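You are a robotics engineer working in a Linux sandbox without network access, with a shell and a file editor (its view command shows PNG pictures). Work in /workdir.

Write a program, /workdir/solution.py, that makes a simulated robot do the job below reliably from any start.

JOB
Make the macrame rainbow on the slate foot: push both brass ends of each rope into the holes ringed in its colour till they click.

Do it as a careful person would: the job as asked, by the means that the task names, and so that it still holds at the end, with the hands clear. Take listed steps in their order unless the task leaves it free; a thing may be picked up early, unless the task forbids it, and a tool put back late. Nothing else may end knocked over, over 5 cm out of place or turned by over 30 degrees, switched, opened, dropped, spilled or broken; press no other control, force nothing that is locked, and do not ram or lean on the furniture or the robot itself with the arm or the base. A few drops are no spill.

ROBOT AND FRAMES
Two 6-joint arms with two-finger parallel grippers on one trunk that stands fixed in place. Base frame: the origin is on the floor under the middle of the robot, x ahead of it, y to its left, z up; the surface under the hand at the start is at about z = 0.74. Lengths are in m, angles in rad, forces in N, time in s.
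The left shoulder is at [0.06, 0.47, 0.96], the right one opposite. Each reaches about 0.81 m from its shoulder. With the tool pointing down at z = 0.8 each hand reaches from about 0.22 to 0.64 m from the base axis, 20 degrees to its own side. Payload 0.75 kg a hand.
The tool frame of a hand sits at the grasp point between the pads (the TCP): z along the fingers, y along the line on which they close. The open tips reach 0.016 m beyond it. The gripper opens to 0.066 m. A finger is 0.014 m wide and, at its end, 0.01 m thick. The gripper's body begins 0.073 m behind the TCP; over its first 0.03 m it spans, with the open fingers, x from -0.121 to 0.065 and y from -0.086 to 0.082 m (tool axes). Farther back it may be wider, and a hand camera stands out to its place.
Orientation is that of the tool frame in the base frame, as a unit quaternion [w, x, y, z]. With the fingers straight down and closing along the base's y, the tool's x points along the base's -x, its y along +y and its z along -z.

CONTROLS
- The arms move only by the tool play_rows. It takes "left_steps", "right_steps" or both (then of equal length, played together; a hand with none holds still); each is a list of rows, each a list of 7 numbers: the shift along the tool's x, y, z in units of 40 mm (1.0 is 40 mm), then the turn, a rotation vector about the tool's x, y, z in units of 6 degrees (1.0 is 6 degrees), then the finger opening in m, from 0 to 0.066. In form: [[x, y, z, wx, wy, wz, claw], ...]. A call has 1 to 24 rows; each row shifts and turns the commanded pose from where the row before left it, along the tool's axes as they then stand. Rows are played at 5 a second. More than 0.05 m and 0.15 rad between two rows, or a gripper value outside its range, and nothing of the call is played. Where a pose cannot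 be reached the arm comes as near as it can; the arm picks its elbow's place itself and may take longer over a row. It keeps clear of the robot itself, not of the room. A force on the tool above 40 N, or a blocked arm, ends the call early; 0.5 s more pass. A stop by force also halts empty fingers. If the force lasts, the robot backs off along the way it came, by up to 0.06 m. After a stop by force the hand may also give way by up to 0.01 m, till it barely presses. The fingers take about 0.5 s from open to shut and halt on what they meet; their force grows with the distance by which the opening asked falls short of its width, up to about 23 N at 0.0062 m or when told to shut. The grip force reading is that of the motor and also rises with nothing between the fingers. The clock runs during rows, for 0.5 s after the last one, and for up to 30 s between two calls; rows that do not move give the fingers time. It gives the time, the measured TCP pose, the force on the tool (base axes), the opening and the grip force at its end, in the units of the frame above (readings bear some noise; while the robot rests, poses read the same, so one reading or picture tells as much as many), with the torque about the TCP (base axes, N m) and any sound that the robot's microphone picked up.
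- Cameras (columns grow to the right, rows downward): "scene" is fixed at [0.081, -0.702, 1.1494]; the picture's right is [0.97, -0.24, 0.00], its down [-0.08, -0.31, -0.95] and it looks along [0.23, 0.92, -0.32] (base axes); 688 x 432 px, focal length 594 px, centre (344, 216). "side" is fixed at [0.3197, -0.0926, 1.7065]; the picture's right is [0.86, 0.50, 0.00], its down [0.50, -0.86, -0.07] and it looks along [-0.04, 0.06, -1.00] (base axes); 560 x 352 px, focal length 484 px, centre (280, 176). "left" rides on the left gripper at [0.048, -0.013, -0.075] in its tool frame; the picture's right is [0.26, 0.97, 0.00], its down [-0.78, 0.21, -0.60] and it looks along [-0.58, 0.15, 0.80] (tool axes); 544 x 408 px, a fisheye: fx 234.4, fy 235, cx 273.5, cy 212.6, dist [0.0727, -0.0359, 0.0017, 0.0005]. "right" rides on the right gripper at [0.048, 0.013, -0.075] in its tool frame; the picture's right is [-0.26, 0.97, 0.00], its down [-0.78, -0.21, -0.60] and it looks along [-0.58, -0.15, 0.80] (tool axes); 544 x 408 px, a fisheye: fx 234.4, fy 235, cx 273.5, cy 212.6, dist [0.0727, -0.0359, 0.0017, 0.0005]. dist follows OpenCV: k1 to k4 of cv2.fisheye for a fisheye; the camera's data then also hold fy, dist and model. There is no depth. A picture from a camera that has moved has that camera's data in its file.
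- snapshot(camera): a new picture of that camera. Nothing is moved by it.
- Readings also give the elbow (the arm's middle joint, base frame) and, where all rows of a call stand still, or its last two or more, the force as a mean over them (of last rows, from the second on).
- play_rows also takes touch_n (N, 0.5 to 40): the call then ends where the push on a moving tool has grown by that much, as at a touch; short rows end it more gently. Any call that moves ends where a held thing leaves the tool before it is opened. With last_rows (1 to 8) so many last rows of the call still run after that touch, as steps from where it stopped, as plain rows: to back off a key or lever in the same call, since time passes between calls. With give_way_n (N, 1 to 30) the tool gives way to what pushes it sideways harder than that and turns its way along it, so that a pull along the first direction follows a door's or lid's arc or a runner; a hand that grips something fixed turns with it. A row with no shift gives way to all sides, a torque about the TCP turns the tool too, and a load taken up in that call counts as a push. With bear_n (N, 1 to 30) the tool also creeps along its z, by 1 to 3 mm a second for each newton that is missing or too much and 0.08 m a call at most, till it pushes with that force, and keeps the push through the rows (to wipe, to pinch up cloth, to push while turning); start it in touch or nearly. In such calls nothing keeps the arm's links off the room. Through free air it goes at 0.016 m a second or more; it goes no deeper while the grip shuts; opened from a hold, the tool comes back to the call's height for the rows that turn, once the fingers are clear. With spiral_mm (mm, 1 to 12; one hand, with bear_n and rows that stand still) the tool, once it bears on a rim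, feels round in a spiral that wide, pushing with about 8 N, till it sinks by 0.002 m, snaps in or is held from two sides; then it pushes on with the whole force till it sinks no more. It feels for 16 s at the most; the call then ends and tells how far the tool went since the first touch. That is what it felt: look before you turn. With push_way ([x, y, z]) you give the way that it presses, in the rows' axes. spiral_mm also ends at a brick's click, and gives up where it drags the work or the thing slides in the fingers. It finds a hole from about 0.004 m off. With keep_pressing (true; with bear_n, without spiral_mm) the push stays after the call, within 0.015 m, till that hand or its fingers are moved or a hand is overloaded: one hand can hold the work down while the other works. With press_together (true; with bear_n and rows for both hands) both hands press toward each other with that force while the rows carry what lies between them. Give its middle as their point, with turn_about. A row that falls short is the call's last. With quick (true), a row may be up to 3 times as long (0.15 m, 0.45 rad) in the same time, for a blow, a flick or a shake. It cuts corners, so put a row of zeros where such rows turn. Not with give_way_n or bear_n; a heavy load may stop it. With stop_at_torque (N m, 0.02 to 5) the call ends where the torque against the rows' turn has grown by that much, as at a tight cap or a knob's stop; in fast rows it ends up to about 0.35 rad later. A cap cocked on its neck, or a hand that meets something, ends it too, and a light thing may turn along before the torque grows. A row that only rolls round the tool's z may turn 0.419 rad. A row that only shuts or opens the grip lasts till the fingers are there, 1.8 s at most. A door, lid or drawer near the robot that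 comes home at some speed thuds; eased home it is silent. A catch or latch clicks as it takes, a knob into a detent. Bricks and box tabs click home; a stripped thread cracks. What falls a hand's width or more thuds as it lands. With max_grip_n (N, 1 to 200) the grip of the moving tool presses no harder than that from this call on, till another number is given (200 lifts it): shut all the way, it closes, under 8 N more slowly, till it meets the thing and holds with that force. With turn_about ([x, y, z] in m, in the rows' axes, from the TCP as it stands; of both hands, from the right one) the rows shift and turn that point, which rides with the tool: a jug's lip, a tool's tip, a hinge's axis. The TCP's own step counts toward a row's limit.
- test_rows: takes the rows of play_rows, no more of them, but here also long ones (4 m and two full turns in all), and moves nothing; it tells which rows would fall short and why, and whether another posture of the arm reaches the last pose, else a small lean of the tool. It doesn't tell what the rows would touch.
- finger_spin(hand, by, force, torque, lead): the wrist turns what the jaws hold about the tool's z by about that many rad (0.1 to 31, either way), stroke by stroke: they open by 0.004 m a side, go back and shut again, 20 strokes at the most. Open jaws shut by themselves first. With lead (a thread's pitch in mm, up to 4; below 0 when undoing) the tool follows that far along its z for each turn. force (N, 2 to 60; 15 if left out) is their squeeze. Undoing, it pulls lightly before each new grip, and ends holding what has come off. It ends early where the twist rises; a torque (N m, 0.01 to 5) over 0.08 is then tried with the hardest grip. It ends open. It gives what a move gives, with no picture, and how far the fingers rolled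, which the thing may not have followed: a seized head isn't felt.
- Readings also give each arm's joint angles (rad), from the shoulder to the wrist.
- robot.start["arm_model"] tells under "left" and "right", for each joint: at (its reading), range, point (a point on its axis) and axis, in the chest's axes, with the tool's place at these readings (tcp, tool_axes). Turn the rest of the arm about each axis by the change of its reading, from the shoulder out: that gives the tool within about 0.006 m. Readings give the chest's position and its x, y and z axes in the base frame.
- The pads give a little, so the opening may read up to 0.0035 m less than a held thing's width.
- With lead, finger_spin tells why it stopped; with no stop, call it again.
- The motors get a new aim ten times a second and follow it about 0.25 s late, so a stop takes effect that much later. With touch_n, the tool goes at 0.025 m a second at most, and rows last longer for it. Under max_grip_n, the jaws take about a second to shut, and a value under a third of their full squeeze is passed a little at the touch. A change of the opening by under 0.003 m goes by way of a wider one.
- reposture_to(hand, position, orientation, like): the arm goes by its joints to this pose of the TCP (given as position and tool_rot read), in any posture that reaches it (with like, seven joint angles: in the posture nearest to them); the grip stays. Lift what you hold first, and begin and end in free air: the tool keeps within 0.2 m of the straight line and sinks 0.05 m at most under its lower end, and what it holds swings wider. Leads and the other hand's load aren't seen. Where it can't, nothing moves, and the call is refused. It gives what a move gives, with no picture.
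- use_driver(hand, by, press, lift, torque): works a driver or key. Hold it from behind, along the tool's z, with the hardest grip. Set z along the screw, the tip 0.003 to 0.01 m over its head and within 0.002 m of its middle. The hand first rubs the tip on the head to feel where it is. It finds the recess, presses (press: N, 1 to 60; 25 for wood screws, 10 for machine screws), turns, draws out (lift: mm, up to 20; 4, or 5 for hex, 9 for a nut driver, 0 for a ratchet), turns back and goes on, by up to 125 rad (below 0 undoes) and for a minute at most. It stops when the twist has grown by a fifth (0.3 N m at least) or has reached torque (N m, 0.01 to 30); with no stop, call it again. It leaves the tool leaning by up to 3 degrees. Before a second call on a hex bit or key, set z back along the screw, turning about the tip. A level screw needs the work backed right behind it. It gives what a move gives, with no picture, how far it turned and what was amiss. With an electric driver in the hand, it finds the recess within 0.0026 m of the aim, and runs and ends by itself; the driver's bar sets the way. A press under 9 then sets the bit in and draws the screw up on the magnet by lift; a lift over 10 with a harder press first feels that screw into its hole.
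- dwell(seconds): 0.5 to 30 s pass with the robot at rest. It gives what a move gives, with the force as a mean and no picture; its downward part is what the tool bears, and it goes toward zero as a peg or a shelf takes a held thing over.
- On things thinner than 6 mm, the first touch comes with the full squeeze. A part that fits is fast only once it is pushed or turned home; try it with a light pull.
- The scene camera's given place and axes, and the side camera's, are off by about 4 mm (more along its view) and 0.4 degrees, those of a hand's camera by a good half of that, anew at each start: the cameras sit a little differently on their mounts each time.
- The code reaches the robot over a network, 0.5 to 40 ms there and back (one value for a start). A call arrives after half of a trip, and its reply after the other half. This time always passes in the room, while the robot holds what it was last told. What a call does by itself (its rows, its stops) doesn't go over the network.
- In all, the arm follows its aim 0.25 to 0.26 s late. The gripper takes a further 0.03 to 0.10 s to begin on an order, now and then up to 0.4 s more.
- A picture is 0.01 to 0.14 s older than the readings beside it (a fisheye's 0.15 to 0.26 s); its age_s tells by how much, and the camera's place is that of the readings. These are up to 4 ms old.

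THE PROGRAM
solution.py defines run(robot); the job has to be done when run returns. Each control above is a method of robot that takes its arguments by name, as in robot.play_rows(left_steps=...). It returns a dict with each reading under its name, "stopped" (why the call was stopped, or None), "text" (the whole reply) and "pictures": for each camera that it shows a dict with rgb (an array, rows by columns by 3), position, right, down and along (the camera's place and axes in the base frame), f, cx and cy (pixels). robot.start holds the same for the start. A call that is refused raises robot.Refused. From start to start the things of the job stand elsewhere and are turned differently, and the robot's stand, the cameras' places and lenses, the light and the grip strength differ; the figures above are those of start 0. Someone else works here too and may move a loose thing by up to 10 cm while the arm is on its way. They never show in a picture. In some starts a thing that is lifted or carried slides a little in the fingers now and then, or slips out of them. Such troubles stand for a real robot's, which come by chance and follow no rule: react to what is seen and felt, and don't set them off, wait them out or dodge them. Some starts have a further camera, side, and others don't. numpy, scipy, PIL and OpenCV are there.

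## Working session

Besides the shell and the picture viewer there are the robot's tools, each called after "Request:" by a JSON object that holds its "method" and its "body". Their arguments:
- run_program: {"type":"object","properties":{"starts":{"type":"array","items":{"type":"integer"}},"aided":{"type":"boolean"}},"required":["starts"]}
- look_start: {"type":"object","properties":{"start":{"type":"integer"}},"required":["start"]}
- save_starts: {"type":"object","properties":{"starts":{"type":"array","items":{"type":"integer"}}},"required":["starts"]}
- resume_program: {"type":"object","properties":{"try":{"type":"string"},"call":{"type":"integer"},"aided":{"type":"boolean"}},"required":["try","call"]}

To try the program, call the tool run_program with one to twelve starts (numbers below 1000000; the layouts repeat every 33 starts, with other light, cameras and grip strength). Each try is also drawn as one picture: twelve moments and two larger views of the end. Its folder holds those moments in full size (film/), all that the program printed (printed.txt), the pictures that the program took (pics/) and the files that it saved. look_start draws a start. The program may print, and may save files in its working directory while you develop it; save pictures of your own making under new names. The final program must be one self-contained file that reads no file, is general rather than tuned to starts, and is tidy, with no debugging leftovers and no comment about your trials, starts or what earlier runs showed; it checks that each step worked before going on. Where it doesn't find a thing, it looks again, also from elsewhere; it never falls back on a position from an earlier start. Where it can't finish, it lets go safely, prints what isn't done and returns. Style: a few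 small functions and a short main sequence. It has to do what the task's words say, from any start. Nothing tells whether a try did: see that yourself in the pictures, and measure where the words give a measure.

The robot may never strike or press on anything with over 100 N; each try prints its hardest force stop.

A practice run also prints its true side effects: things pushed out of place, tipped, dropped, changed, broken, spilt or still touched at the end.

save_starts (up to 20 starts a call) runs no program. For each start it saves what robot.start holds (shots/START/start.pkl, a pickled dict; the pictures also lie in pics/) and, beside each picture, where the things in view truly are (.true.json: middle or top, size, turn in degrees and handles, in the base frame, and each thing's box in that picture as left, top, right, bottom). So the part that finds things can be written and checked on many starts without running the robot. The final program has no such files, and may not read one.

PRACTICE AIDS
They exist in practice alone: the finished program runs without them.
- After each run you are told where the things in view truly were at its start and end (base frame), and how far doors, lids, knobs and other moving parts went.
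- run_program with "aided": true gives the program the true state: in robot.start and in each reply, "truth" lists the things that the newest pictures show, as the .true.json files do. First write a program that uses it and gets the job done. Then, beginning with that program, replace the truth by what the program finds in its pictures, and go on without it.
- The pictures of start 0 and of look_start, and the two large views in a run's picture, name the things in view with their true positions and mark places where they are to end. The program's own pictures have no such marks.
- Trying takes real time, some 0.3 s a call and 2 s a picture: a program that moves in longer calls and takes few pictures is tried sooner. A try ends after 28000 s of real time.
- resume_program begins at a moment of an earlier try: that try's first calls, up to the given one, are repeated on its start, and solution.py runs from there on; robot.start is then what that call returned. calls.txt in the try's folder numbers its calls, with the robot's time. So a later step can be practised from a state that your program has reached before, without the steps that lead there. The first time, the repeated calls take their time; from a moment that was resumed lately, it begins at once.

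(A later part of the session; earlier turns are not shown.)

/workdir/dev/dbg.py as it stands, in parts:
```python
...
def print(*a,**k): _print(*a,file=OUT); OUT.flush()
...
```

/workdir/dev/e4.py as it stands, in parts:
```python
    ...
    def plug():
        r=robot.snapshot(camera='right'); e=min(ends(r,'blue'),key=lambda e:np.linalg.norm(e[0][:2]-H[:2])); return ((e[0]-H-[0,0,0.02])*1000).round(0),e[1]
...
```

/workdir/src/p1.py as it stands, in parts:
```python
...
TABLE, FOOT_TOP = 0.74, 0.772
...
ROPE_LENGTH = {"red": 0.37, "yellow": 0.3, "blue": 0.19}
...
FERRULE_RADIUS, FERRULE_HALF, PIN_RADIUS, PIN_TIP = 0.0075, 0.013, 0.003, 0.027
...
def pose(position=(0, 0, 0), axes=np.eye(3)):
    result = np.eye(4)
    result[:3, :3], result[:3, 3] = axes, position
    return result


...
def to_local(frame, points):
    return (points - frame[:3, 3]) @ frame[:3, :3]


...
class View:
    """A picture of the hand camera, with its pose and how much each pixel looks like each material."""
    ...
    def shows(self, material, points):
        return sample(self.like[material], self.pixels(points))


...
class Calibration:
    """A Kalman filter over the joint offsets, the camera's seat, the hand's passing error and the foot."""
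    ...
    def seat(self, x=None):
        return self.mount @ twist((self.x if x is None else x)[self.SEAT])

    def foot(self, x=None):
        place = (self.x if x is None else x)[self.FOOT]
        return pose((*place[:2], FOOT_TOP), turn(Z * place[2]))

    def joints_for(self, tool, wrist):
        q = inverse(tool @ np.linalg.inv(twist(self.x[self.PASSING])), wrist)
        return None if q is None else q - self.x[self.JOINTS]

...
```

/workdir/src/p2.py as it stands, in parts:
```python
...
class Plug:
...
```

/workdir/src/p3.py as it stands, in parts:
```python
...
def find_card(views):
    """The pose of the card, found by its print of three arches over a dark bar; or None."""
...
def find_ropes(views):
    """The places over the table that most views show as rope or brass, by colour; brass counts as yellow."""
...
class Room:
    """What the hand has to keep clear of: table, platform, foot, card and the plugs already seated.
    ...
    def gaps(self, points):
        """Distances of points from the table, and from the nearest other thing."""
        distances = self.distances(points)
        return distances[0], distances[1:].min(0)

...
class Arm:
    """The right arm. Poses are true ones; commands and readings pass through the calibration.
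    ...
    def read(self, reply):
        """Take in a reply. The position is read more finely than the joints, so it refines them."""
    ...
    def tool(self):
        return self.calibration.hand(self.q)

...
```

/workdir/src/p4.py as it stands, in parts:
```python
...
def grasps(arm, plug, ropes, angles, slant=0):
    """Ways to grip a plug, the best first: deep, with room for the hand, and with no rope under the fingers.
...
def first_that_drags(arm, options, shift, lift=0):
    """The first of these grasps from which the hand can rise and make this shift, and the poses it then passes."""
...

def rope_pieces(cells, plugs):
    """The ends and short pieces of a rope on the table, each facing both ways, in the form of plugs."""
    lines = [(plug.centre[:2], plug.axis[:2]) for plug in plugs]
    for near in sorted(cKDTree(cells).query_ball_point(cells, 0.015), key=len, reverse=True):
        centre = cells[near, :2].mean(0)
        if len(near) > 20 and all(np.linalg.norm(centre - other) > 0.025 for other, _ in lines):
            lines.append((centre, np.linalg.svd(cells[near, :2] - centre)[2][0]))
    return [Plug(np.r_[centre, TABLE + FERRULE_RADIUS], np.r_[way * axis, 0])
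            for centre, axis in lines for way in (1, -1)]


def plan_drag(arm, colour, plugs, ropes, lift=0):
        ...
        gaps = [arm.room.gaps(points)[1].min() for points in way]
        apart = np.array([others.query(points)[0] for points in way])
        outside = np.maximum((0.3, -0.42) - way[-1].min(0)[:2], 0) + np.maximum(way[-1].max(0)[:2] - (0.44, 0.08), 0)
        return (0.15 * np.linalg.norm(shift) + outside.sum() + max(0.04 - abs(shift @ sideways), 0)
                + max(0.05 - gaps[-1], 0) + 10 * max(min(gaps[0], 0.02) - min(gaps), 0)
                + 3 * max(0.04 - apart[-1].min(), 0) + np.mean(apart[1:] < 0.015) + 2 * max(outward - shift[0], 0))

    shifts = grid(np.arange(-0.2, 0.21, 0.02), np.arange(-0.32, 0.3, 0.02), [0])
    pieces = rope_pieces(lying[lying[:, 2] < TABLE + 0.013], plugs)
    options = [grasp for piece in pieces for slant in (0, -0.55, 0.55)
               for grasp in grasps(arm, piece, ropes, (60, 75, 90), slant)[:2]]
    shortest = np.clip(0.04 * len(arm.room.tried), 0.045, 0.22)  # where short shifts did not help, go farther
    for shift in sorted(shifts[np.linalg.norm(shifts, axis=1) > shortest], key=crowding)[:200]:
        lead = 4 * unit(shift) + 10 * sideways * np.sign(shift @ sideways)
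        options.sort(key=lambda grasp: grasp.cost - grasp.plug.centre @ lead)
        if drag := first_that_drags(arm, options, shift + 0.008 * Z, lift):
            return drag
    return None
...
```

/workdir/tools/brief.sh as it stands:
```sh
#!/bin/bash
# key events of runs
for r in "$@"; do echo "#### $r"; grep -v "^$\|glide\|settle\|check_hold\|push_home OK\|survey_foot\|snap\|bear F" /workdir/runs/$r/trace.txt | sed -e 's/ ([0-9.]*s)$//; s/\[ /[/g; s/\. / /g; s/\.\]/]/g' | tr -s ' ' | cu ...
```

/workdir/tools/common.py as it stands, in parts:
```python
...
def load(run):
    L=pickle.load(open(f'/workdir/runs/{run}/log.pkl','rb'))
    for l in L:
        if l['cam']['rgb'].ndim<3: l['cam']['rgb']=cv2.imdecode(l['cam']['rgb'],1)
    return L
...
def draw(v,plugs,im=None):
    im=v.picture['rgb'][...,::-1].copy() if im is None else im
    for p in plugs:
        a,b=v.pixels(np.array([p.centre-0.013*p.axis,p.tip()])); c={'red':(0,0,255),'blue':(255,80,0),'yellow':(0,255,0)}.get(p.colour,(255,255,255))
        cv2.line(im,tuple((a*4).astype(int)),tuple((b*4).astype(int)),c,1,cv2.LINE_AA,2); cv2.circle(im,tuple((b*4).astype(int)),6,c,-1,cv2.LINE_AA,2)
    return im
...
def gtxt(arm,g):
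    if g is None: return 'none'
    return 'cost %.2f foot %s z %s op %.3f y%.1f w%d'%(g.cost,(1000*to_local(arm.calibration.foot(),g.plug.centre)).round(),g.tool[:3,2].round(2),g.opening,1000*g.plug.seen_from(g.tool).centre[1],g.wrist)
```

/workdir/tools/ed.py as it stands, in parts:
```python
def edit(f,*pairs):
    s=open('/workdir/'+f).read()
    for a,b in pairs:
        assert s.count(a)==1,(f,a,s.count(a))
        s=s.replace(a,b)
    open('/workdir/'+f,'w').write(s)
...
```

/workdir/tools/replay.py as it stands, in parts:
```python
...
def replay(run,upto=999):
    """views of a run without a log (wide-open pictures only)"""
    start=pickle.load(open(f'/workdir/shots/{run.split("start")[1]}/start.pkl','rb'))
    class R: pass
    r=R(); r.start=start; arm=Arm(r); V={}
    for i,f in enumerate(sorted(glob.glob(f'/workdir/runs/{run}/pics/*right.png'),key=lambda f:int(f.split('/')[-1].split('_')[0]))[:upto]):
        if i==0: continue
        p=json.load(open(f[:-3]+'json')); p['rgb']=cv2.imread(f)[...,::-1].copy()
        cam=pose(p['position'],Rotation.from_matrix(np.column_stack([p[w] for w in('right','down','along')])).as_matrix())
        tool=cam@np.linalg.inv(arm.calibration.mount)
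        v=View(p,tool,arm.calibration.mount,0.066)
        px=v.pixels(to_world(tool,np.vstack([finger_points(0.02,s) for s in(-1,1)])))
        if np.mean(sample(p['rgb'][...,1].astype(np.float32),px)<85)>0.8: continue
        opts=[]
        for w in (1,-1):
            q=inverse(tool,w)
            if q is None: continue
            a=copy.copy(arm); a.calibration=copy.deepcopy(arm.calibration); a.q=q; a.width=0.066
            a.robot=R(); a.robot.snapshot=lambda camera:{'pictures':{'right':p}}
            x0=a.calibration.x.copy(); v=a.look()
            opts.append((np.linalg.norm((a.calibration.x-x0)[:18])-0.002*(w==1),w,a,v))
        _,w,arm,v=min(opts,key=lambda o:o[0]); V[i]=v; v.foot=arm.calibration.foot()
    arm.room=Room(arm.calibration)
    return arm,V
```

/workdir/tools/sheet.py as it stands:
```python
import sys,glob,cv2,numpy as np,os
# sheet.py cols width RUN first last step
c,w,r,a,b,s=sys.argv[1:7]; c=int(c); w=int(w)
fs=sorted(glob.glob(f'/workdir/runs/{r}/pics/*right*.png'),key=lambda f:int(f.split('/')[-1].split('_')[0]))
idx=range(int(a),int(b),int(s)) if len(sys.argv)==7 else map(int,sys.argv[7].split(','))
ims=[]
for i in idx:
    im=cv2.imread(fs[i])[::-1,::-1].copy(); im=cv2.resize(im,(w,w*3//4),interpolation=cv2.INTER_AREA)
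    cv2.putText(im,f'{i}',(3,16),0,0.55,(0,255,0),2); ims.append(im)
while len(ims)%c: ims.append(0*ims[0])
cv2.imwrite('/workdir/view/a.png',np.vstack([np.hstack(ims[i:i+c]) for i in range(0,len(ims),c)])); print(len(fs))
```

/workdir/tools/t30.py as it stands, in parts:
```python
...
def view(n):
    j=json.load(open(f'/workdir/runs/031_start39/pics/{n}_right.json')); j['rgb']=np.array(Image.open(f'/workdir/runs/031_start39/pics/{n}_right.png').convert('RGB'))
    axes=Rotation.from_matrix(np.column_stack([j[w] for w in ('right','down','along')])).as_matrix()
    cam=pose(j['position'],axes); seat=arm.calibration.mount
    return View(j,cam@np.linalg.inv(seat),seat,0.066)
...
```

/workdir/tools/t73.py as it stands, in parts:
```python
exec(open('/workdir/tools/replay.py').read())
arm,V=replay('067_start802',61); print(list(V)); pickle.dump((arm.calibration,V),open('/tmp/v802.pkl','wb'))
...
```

```bash
cd /workdir; for r in 061_start610 064_start709 064_start729 059_start531; do tools/brief.sh $r | awk '/loose_ends yellow/ && seen{exit} /carry_second/{seen=1} {print}' | cut -c1-150 | head -32; done; python tools/sheet.py 5 380 064_start709 14 34 1
```

```text
#### 061_start610
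[34 29s v10] loose_ends red 0.74@[230 -43 749][0.6 0.8 -0 ] 0.66@[199 -20 748][0.5 0.9 -0 ]
[42 37s v12] loose_ends red 0.86@[230 -43 749][0.6 0.8 -0 ]
[42 37s v12] plan_grasp none
[42 37s v12] plan_drag cost 1.16 at [230 -43 748] (foot [-263 92 -24]) ax [-0.93 -0.36 0 ] z [-0.25 -0.07 -0.97] op 0.038 y-0.0 wrist 1 shift [140 -28
[57 70s v12] drag_clear done
[75 84s v18] loose_ends red 0.90@[375 -318 749][1 0.1 -0 ] 0.87@[251 -165 749][0.2 1 -0 ]
[75 84s v18] plan_grasp cost 2.10 at [375 -318 749] (foot [-187 -210 -23]) ax [0.99 0.13 -0.03] z [0.4 0.35 -0.85] op 0.021 y3.5 wrist 1
[75 84s v18] plan_drag cost 0.00 at [375 -318 748] (foot [-187 -210 -24]) ax [-0.99 -0.13 0 ] z [0 -0.01 -1 ] op 0.029 y-0.0 wrist 1 shift [180 -80 8]
[90 122s v18] drag_clear done
[110 138s v24] loose_ends red 0.77@[341 -245 748][-0.3 1 0 ] 0.76@[552 -401 748][1 0.1 -0 ]
[110 138s v24] plan_grasp cost 0.74 at [552 -401 748] (foot [-34 -331 -24]) ax [1 0.07 -0.03] z [0.45 -0.06 -0.89] op 0.021 y-3.5 wrist 1
[110 138s v24] bends_left False
[114 145s v25] refine_plug moved [0.4 -0.2 -0.5] score 0.94 close 0.97
[116 147s v26] sidestep 0.5 score 1.00
[127 161s v27] pick_up held [2.4 -0 14.5] ang 61 fit 0.41 w 0.0143
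 [131] REFUSED reposture_to it found no way there; nothing moved
 [133] REFUSED reposture_to it found no way there; nothing moved
[144 190s v29] carry_first heading 0 side 1
[160 210s v32] enter_hole probe -8.0 depth -0.2 tip [-5.4 94.3 0.2]
[165 216s v33] withdraw depth -9.1
[183 241s v35] enter_hole probe -8.0 depth 0.0 tip [-6.3 93.6 -0 ]
[188 247s v36] withdraw depth -8.7
[200 265s v37] enter_hole probe -8.0 depth -0.1 tip [-5.4 93.8 0.1]
[205 270s v38] withdraw depth -7.5
[217 289s v39] enter_hole probe -8.0 depth 0.0 tip [-6.6 93.8 -0 ]
[223 296s v39] press False depth -0.2
[229 302s v41] withdraw depth -8.7
[239 317s v42] enter_hole probe -2.5 depth 3.6 tip [-1.7 91.2 -3.6]
[251 333s v42] press True depth 14.4
 [258 343.9 reposture_to] {'heard': 'thud'}
[268 353s v45] loose_ends red 0.72@[440 -45 762][-0.5 -0 -0.9]
#### 064_start709
[34 28s v10] loose_ends red 0.68@[229 -43 749][0.6 0.8 -0 ]
[42 36s v12] loose_ends red 0.81@[230 -43 748][0.6 0.8 -0 ]
[42 36s v12] plan_grasp none
[42 36s v12] plan_drag cost 0.93 at [230 -43 748] (foot [-262 92 -24]) ax [-0.93 -0.36 0 ] z [-0.25 -0.07 -0.97] op 0.038 y-0.0 wrist 1 shift [180 -30
[57 70s v12] drag_clear done
[77 86s v18] loose_ends red 0.89@[409 -338 748][1 0.2 -0 ] 0.75@[274 -192 749][0.2 1 0 ]
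[77 86s v18] plan_grasp cost 0.41 at [409 -338 748] (foot [-159 -237 -24]) ax [0.98 0.17 -0.02] z [0.56 0.1 -0.82] op 0.029 y0.0 wrist 1
[77 86s v18] bends_left False
[81 93s v19] refine_plug moved [0.8 -0.6 -0.8] score 0.95 close 0.94
[84 97s v20] sidestep 1.1 score 0.94
[93 108s v21] pick_up held [4.5 0 14.7] ang 53 fit 0.44 w 0.0145
 [97] REFUSED reposture_to it found no way there; nothing moved
[109 132s v23] carry_first heading -0 side 1
[121 149s v25] enter_hole probe -1.5 depth 3.7 tip [0.1 92 -3.7]
[127 156s v25] press True depth 14.0
 [134 166.9 reposture_to] {'heard': 'thud'}
[143 174s v28] loose_ends red 0.47@[454 -51 765][-0.3 -0.2 -0.9]
[150 180s v30] loose_ends red 0.82@[453 -51 766][-0.2 -0.2 -1 ]
[150 180s v30] plan_grasp cost 1.49 at [453 -51 766] (foot [-48 32 -6]) ax [-0.21 -0.18 -0.96] z [0.71 0.18 -0.68] op 0.020 y-0.0 wrist 1
[153 186s v31] refine_plug moved [-0.4 -0.1 0.3] score 0.88 close 0.91
[158 193s v32] sidestep 0.0 score 0.95
[169 207s v33] pick_up held [3.5 0 12.3] ang 65 fit 0.41 w 0.0146
[174 212s v33] carry_second heading 0
[187 229s v35] enter_hole probe -1.5 depth 4.6 tip [ 0.4 -92.4 -4.6]
[193 237s v35] press True depth 13.6
[206 251s v37] inspect {'red': {1, -1}, 'yellow': set(), 'blue': set()}
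#### 064_start729
[5 6s v1] FOOT MOVED [0.5165 -0.0873 -0.1338] [0.5032 -0.085 -0.0955]
[35 30s v10] loose_ends red 0.86@[328 -328 752][0.9 -0 -0.4] 0.81@[332 -274 751][0.7 0.7 -0.2]
[35 30s v10] crosses_on_top True
[35 30s v10] plan_grasp cost 0.00 at [332 -274 751] (foot [-156 -204 -21]) ax [0.73 0.65 -0.19] z [0.11 0.32 -0.94] op 0.029 y0.0 wrist 1
[35 30s v10] bends_left False
[40 38s v11] refine_plug moved [-0.3 0.8 2 ] score 0.79 close 0.74
[43 42s v12] sidestep 0.5 score 0.69
[50 51s v13] pick_up held [3.6 -0 12.8] ang 67 fit 0.44 w 0.0144
[65 69s v15] carry_first heading 8 side 1
[78 86s v17] enter_hole probe -1.5 depth 6.1 tip [-1.3 92.1 -6.1]
[85 94s v17] press True depth 13.4
[101 112s v20] loose_ends red 0.69@[459 -24 760][-0.6 0.4 -0.6]
[108 119s v22] loose_ends red 0.72@[458 -24 761][-0.6 0.4 -0.7]
[108 119s v22] plan_grasp cost 0.93 at [458 -24 761] (foot [-54 57 -11]) ax [-0.56 0.43 -0.71] z [0.46 0.33 -0.82] op 0.020 y-0.0 wrist 1
[112 125s v23] refine_plug moved [-0.3 -0.3 0.3] score 0.77 close 0.85
[114 127s v24] sidestep 0.0 score 0.87
[119 133s v25] pick_up held [3.4 -0 10.9] ang 71 fit 0.35 w 0.0147
[126 140s v25] carry_second heading 0
[141 158s v28] enter_hole probe -1.5 depth 4.3 tip [-0.8 -91.9 -4.3]
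[148 167s v28] press True depth 13.7
[160 181s v30] inspect {'red': {1, -1}, 'yellow': set(), 'blue': set()}
#### 059_start531
[35 30s v10] loose_ends red 0.78@[328 -328 752][0.9 -0 -0.4] 0.71@[332 -274 750][0.7 0.6 -0.2]
[35 30s v10] crosses_on_top True
[35 30s v10] plan_grasp cost 0.00 at [332 -274 750] (foot [-156 -205 -22]) ax [0.74 0.65 -0.19] z [0.12 0.32 -0.94] op 0.029 y-0.0 wrist 1
[35 30s v10] bends_left False
[40 38s v11] refine_plug moved [0 0.9 2 ] score 0.74 close 0.73
[44 43s v12] sidestep 0.9 score 0.68
[51 52s v13] pick_up held [6.5 -0 12 ] ang 56 fit 0.39 w 0.0145
[66 70s v15] carry_first heading 12 side 1
[79 87s v17] enter_hole probe -1.7 depth 4.7 tip [-0.3 91.7 -4.7]
[85 95s v17] press True depth 13.9
[103 115s v20] loose_ends red 0.60@[462 -11 759][-0.6 0.5 -0.7]
[110 121s v22] loose_ends red 0.67@[461 -11 760][-0.5 0.5 -0.7]
[110 121s v22] plan_grasp cost 0.86 at [461 -11 760] (foot [-53 70 -12]) ax [-0.49 0.5 -0.71] z [0.53 0.34 -0.78] op 0.021 y3.5 wrist 1
[114 127s v23] refine_plug moved [-0.5 0.2 0.3] score 0.73 close 0.80
[116 129s v24] sidestep 0.3 score 0.70
[121 135s v25] pick_up held [-0.1 0 10.6] ang 69 fit 0.21 w 0.0143
[126 140s v25] carry_second heading 0
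[134 150s v27] enter_hole probe -1.7 depth 3.2 tip [ 1.1 -92.1 -3.2]
[138 156s v27] press True depth 13.7
[151 170s v29] inspect {'red': {1, -1}, 'yellow': set(), 'blue': set()}
89
```

View /workdir/view/a.png

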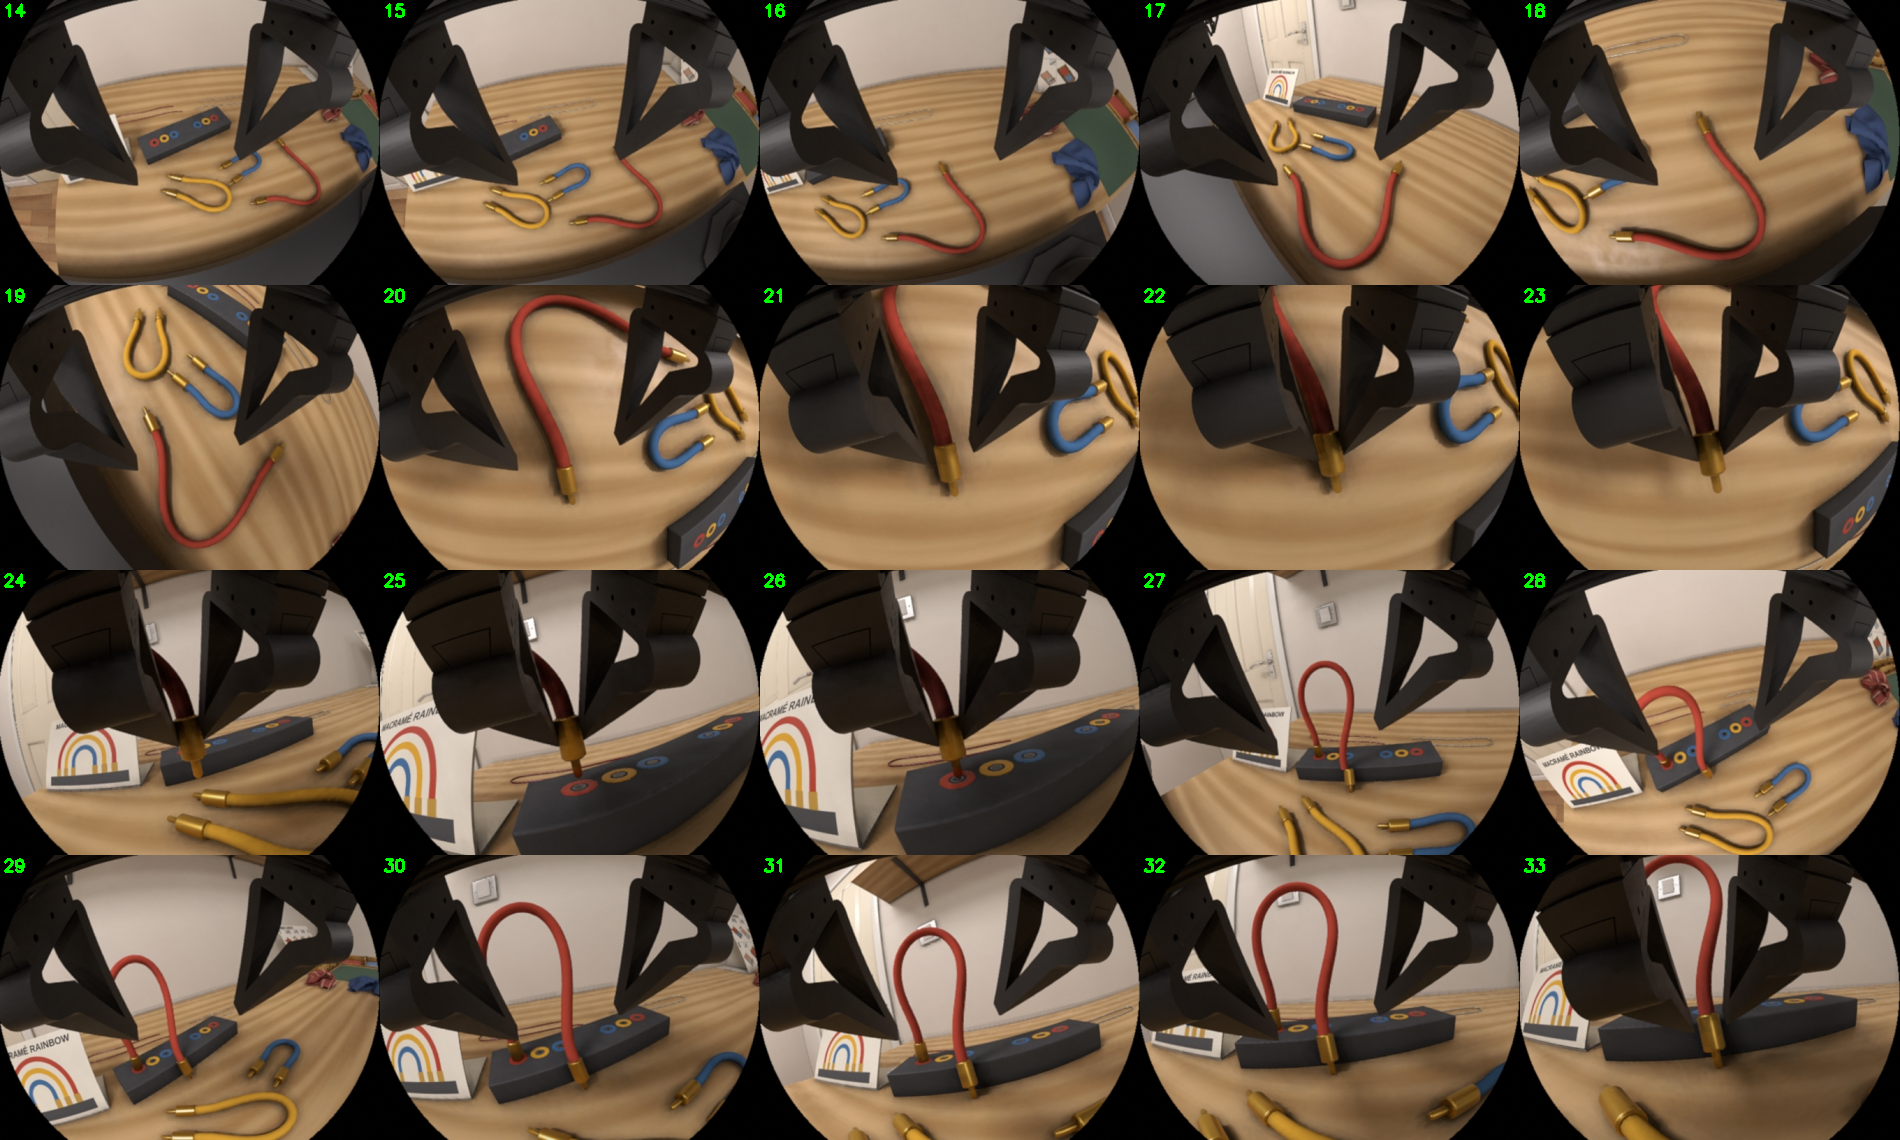

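```bash
cd /workdir; cat > tools/t82.py <<'E'
exec(open('/workdir/tools/replay.py').read())
arm,V=replay('070_start828',152)
print(sorted(V))
arm.room.card=find_card([V[i] for i in (2,3,4,5) if i in V]); print(arm.room.card, arm.calibration.foot())
pickle.dump((arm.calibration.x,arm.calibration.mount,arm.room.card,{i:(v.picture,v.pose,v.foot) for i,v in V.items()},arm.calibration.seat()),open('/workdir/view/r828.pkl','wb'))
for i,v in V.items(): print(i,v.pose[:3,3].round(3),v.pose[:3,2].round(2))
E
python tools/t82.py | head -90; python tools/sheet.py 8 236 070_start828 19 67 1
```

```text
152Traceback (most recent call last):
  File "/workdir/tools/t82.py", line 2, in <module>
    arm,V=replay('070_start828',152)
          ~~~~~~^^^^^^^^^^^^^^^^^^^^
  File "<string>", line 24, in replay
ValueError: min() iterable argument is empty
```

View /workdir/view/a.png

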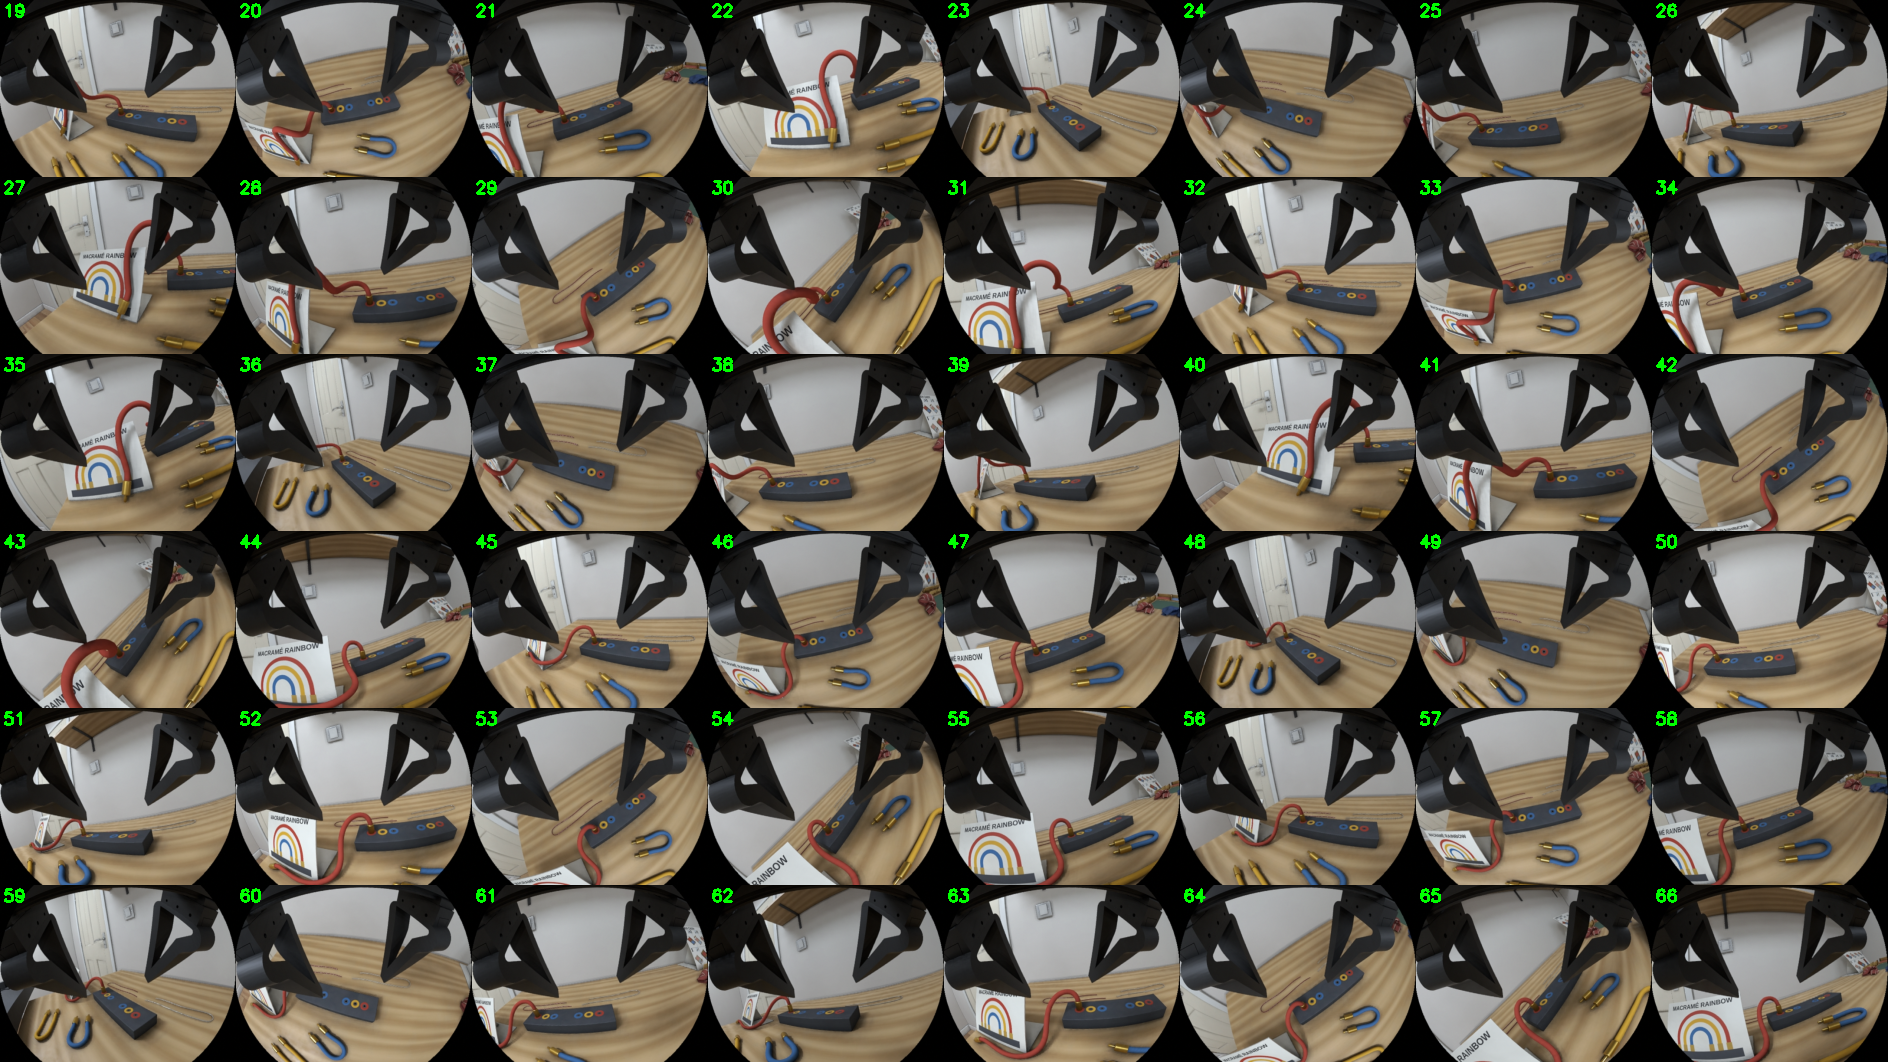

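```bash
cd /workdir; sed -i 's/        _,w,arm,v=min(opts/        if not opts: continue\n        _,w,arm,v=min(opts/' tools/replay.py; time python tools/t82.py | head -70 | cut -c1-200
```

```text
[1, 2, 3, 4, 5, 6, 7, 8, 9, 10, 11, 12, 19, 20, 21, 22, 23, 24, 25, 26, 27, 28, 29, 30, 31, 32, 33, 34, 35, 36, 37, 38, 39, 40, 41, 42, 43, 44, 45, 46, 47, 48, 49, 50, 51, 52, 53, 54, 55, 56, 57, 58, 
[[ 0.978  0.208  0.     0.41 ]
 [-0.208  0.978  0.     0.207]
 [ 0.     0.     1.     0.783]
 [ 0.     0.     0.     1.   ]] [[ 0.996  0.089  0.     0.507]
 [-0.089  0.996  0.    -0.084]
 [ 0.     0.     1.     0.772]
 [ 0.     0.     0.     1.   ]]
1 [ 0.408 -0.328  1.079] [ 0.55 -0.15 -0.82]
2 [ 0.363 -0.043  1.048] [ 0.73 -0.16 -0.66]
3 [0.233 0.118 0.968] [ 0.98 -0.12 -0.15]
4 [0.324 0.037 1.012] [ 0.88  0.2  -0.43]
5 [ 0.438 -0.063  1.029] [ 0.18  0.86 -0.48]
6 [ 0.23  -0.006  1.12 ] [ 0.58 -0.15 -0.8 ]
7 [ 0.232 -0.154  1.124] [ 0.58 -0.13 -0.8 ]
8 [ 0.23  -0.307  1.12 ] [ 0.59 -0.15 -0.79]
9 [ 0.163 -0.412  0.966] [ 0.55  0.64 -0.54]
10 [ 0.287 -0.302  0.983] [ 0.28 -0.16 -0.95]
11 [ 0.242 -0.251  0.981] [ 0.2   0.12 -0.97]
12 [ 0.33  -0.254  0.911] [-0.28 -0.26 -0.93]
19 [ 0.263 -0.142  0.94 ] [ 0.84  0.49 -0.23]
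20 [ 0.359 -0.039  1.066] [ 0.62 -0.12 -0.77]
21 [0.246 0.029 0.936] [ 0.89 -0.39 -0.25]
22 [0.224 0.138 0.899] [ 0.98 -0.05 -0.2 ]
23 [ 0.358 -0.327  0.938] [ 0.55  0.8  -0.24]
24 [ 0.411 -0.157  1.068] [ 0.58  0.1  -0.81]
25 [ 0.28  -0.173  0.942] [ 0.97  0.01 -0.24]
26 [ 0.278 -0.272  0.856] [0.9  0.43 0.09]
27 [0.236 0.084 0.897] [ 0.9   0.35 -0.25]
28 [ 0.306 -0.006  0.937] [ 0.96  0.17 -0.24]
29 [0.396 0.008 1.066] [ 0.64 -0.17 -0.75]
30 [0.303 0.108 0.929] [ 0.77 -0.59 -0.25]
31 [0.233 0.105 0.875] [ 0.94 -0.32  0.1 ]
32 [ 0.262 -0.142  0.94 ] [ 0.84  0.49 -0.24]
33 [ 0.361 -0.036  1.065] [ 0.64 -0.12 -0.76]
34 [0.25  0.028 0.936] [ 0.88 -0.4  -0.24]
35 [0.217 0.148 0.88 ] [ 0.99 -0.03 -0.16]
36 [ 0.359 -0.324  0.942] [ 0.54  0.81 -0.23]
37 [ 0.411 -0.157  1.066] [ 0.57  0.11 -0.81]
38 [ 0.281 -0.173  0.942] [ 0.97  0.01 -0.23]
39 [ 0.277 -0.271  0.857] [0.89 0.44 0.1 ]
40 [0.235 0.105 0.885] [ 0.9   0.35 -0.24]
41 [ 0.303 -0.006  0.938] [ 0.95  0.18 -0.24]
42 [0.397 0.007 1.065] [ 0.64 -0.18 -0.74]
43 [0.303 0.108 0.929] [ 0.76 -0.59 -0.25]
44 [0.234 0.106 0.875] [ 0.94 -0.32  0.1 ]
45 [ 0.262 -0.142  0.94 ] [ 0.83  0.5  -0.24]
46 [ 0.36  -0.035  1.065] [ 0.63 -0.14 -0.76]
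47 [0.25  0.027 0.937] [ 0.89 -0.39 -0.24]
48 [ 0.359 -0.322  0.94 ] [ 0.54  0.81 -0.23]
49 [ 0.412 -0.157  1.067] [ 0.58  0.1  -0.81]
50 [ 0.279 -0.174  0.941] [ 0.97  0.02 -0.24]
51 [ 0.277 -0.27   0.859] [0.89 0.44 0.1 ]
52 [ 0.3   -0.003  0.938] [ 0.95  0.18 -0.24]
53 [0.399 0.005 1.062] [ 0.64 -0.17 -0.75]
54 [0.303 0.109 0.932] [ 0.76 -0.59 -0.26]
55 [0.233 0.105 0.874] [ 0.94 -0.32  0.11]
56 [ 0.263 -0.14   0.941] [ 0.83  0.5  -0.23]
57 [ 0.36  -0.036  1.066] [ 0.63 -0.12 -0.77]
58 [0.249 0.028 0.937] [ 0.89 -0.39 -0.25]
59 [ 0.362 -0.325  0.941] [ 0.55  0.8  -0.23]
60 [ 0.412 -0.157  1.065] [ 0.58  0.1  -0.81]
61 [ 0.282 -0.173  0.943] [ 0.97  0.01 -0.23]
62 [ 0.277 -0.271  0.857] [0.9  0.43 0.09]
63 [ 0.302 -0.006  0.935] [ 0.95  0.19 -0.24]
64 [0.399 0.008 1.065] [ 0.64 -0.17 -0.75]
65 [0.302 0.108 0.931] [ 0.77 -0.59 -0.25]
66 [0.233 0.106 0.878] [ 0.94 -0.32  0.1 ]
67 [ 0.262 -0.141  0.94 ] [ 0.83  0.5  -0.24]
68 [ 0.36  -0.036  1.067] [ 0.63 -0.11 -0.77]
real	0m10.898s
user	0m10.159s
sys	0m0.881s
```

```bash
cd /workdir; cat tools/ed.py; cat > /tmp/e1.py <<'E'
exec(open('/workdir/tools/ed.py').read())
edit('src/p4.py',
('''def rope_pieces(cells, plugs):
    """The ends and short pieces of a rope on the table, each facing both ways, in the form of plugs."""
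    lines = [(plug.centre[:2], plug.axis[:2]) for plug in plugs]
    for near in sorted(cKDTree(cells).query_ball_point(cells, 0.015), key=len, reverse=True):
        centre = cells[near, :2].mean(0)
        if len(near) > 20 and all(np.linalg.norm(centre - other) > 0.025 for other, _ in lines):
            lines.append((centre, np.linalg.svd(cells[near, :2] - centre)[2][0]))
    return [Plug(np.r_[centre, TABLE + FERRULE_RADIUS], np.r_[way * axis, 0])
            for centre, axis in lines for way in (1, -1)]
''','''def rope_pieces(cells, plugs=()):
    """The ends and short pieces of a rope, each facing both ways, in the form of plugs."""
    lines = [(plug.centre, plug.axis) for plug in plugs]
    for near in sorted(cKDTree(cells).query_ball_point(cells, 0.015), key=len, reverse=True):
        centre = cells[near].mean(0)
        if len(near) > 20 and all(np.linalg.norm(centre - other) > 0.025 for other, _ in lines):
            lines.append((centre, np.linalg.svd(cells[near] - centre)[2][0]))
    return [Plug(centre, way * axis) for centre, axis in lines for way in (1, -1)]


def plan_haul(arm, views, colour, ropes):
    """Where to grip a fast rope that has fallen aside, and how to swing it round its seated end to the front."""
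    side, cells = min(arm.room.seated[colour]), ropes[colour]
    hole, inward = arm.room.hole(colour, side), arm.calibration.foot()[:3, :3] @ (-0.6, -0.8 * side, 0)
    cells = cells[(arm.room.gaps(cells)[1] > 0.012) & (sum(view.shows(colour, cells) for view in views) > 2.1)]
    options = []
    for piece in rope_pieces(cells):
        radius = np.linalg.norm((piece.centre - hole)[:2])
        shift = hole + 0.9 * radius * inward + max(piece.centre[2] - FOOT_TOP, 0.03) * Z - piece.centre
        if 0.04 < radius < 0.5 * ROPE_LENGTH[colour] and np.linalg.norm(shift[:2]) > radius:
            options += [(grasp.cost - 10 * radius, grasp, shift) for grasp in grasps(arm, piece, ropes, (60, 90))[:4]]
    options.sort(key=lambda option: option[0])
    return next(filter(None, (first_that_drags(arm, [grasp], shift) for _, grasp, shift in options)), None)
'''),
('''    pieces = rope_pieces(lying[lying[:, 2] < TABLE + 0.013], plugs)
''','''    pieces = [Plug(np.r_[piece.centre[:2], TABLE + FERRULE_RADIUS], piece.axis * (1, 1, 0))
              for piece in rope_pieces(lying[lying[:, 2] < TABLE + 0.013], plugs)]
'''))
E
python /tmp/e1.py; cat > tools/t83.py <<'E'
exec(open('/workdir/tools/common.py').read())
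x,mount,card,P,seat=pickle.load(open('/workdir/view/r828.pkl','rb'))
ims=[]
for grp in ([19,20,21,22],[23,24,25,26],[28,29,30,31],[45,46,47],[48,49,50,51],[52,53,54,55]):
    views=[View(P[i][0],P[i][1]@np.linalg.inv(seat),seat,0.066) for i in grp]
    arm=Arm.__new__(Arm); c=Calibration(mount); c.x=x.copy(); arm.calibration=c; arm.room=Room(c); arm.room.card=card; arm.room.seated['red']={1}
    f=P[grp[-1]][2]; c.x[18:]=[f[0,3],f[1,3],np.arctan2(f[1,0],f[0,0])]
    arm.q=c.joints_for(views[-1].pose@np.linalg.inv(seat),1); 
    if arm.q is None: arm.q=c.joints_for(views[0].pose@np.linalg.inv(seat),1)
    arm.opening=arm.width=0.066
    ropes=find_ropes(views); t=time.time()
    cells=ropes['red']; cells=cells[(arm.room.gaps(cells)[1] > 0.012) & (sum(view.shows('red', cells) for view in views) > 2.1)]
    pcs=rope_pieces(cells)[::2]
    d=plan_haul(arm,views,'red',ropes)
    print(grp,len(ropes['red']),len(cells),[(1000*to_local(c.foot(),p.centre)).round().tolist() for p in pcs])
    print('  ',None if d is None else (gtxt(arm,d[0]),(d[1][-1][:3,3]-d[0].tool[:3,3]).round(3)),round(time.time()-t,1))
    for v in (views+views)[:4]:
        im=draw(v,pcs)
        if d: d[0].plug.colour='blue'; draw(v,[d[0].plug],im); d[0].plug.colour=None
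        ims.append(cv2.resize(im[::-1,::-1],(400,300),interpolation=cv2.INTER_AREA))
cv2.imwrite('/workdir/view/a.png',np.vstack([np.hstack(ims[i:i+4]) for i in range(0,len(ims),4)]))
E
python tools/t83.py
```

```text
def edit(f,*pairs):
    s=open('/workdir/'+f).read()
    for a,b in pairs:
        assert s.count(a)==1,(f,a,s.count(a))
        s=s.replace(a,b)
    open('/workdir/'+f,'w').write(s)
def between(f,a,b,new):
    s=open('/workdir/'+f).read(); i=s.index(a); j=s.index(b,i+1) if b else len(s)
    open('/workdir/'+f,'w').write(s[:i]+new+s[j:])
[19, 20, 21, 22] 1771 190 [[30.0, 298.0, 32.0], [-57.0, 132.0, 80.0], [-81.0, 135.0, 91.0]]
   ('cost 0.00 foot [-81. 135.  91.] z [-0.37  0.8  -0.47] op 0.029 y-0.0 w1', array([ 0.022, -0.112,  0.   ])) 1.1
[23, 24, 25, 26] 2610 16 []
   None 0.0
[28, 29, 30, 31] 1247 397 [[-47.0, 132.0, 75.0], [-16.0, 120.0, 66.0], [-71.0, 133.0, 83.0], [2.0, 106.0, 53.0]]
   ('cost 0.00 foot [-71. 133.  83.] z [-0.24  0.64 -0.73] op 0.029 y-0.0 w1', array([ 0.018, -0.102,  0.   ])) 1.0
[45, 46, 47] 1745 561 [[-117.0, 150.0, -2.0], [-45.0, 149.0, 39.0], [-88.0, 147.0, 8.0], [-69.0, 148.0, 24.0], [-140.0, 157.0, 3.0]]
   ('cost 0.49 foot [-45. 149.  39.] z [ 0.49  0.76 -0.42] op 0.029 y-0.0 w1', array([-0.004, -0.109,  0.   ])) 2.7
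[48, 49, 50, 51] 1528 585 [[-36.0, 153.0, 39.0], [-84.0, 146.0, 3.0], [-108.0, 150.0, -8.0], [-60.0, 145.0, 24.0], [-15.0, 166.0, 44.0], [-18.0, 142.0, 53.0], [-34.0, 176.0, 25.0], [11.0, 117.0, 37.0]]
   ('cost 0.41 foot [-84. 146.   3.] z [ 0.27  0.75 -0.61] op 0.029 y0.0 w1', array([ 0.019, -0.127,  0.027])) 2.7
[52, 53, 54, 55] 1012 594 [[-32.0, 145.0, 44.0], [-13.0, 128.0, 55.0], [-51.0, 151.0, 29.0], [-109.0, 153.0, -23.0], [-55.0, 152.0, 2.0], [-9.0, 104.0, 55.0], [-9.0, 143.0, 32.0]]
   ('cost 1.24 foot [-32. 145.  44.] z [ 0.57  0.7  -0.44] op 0.029 y0.0 w-1', array([-0.01 , -0.097,  0.   ])) 2.0
```

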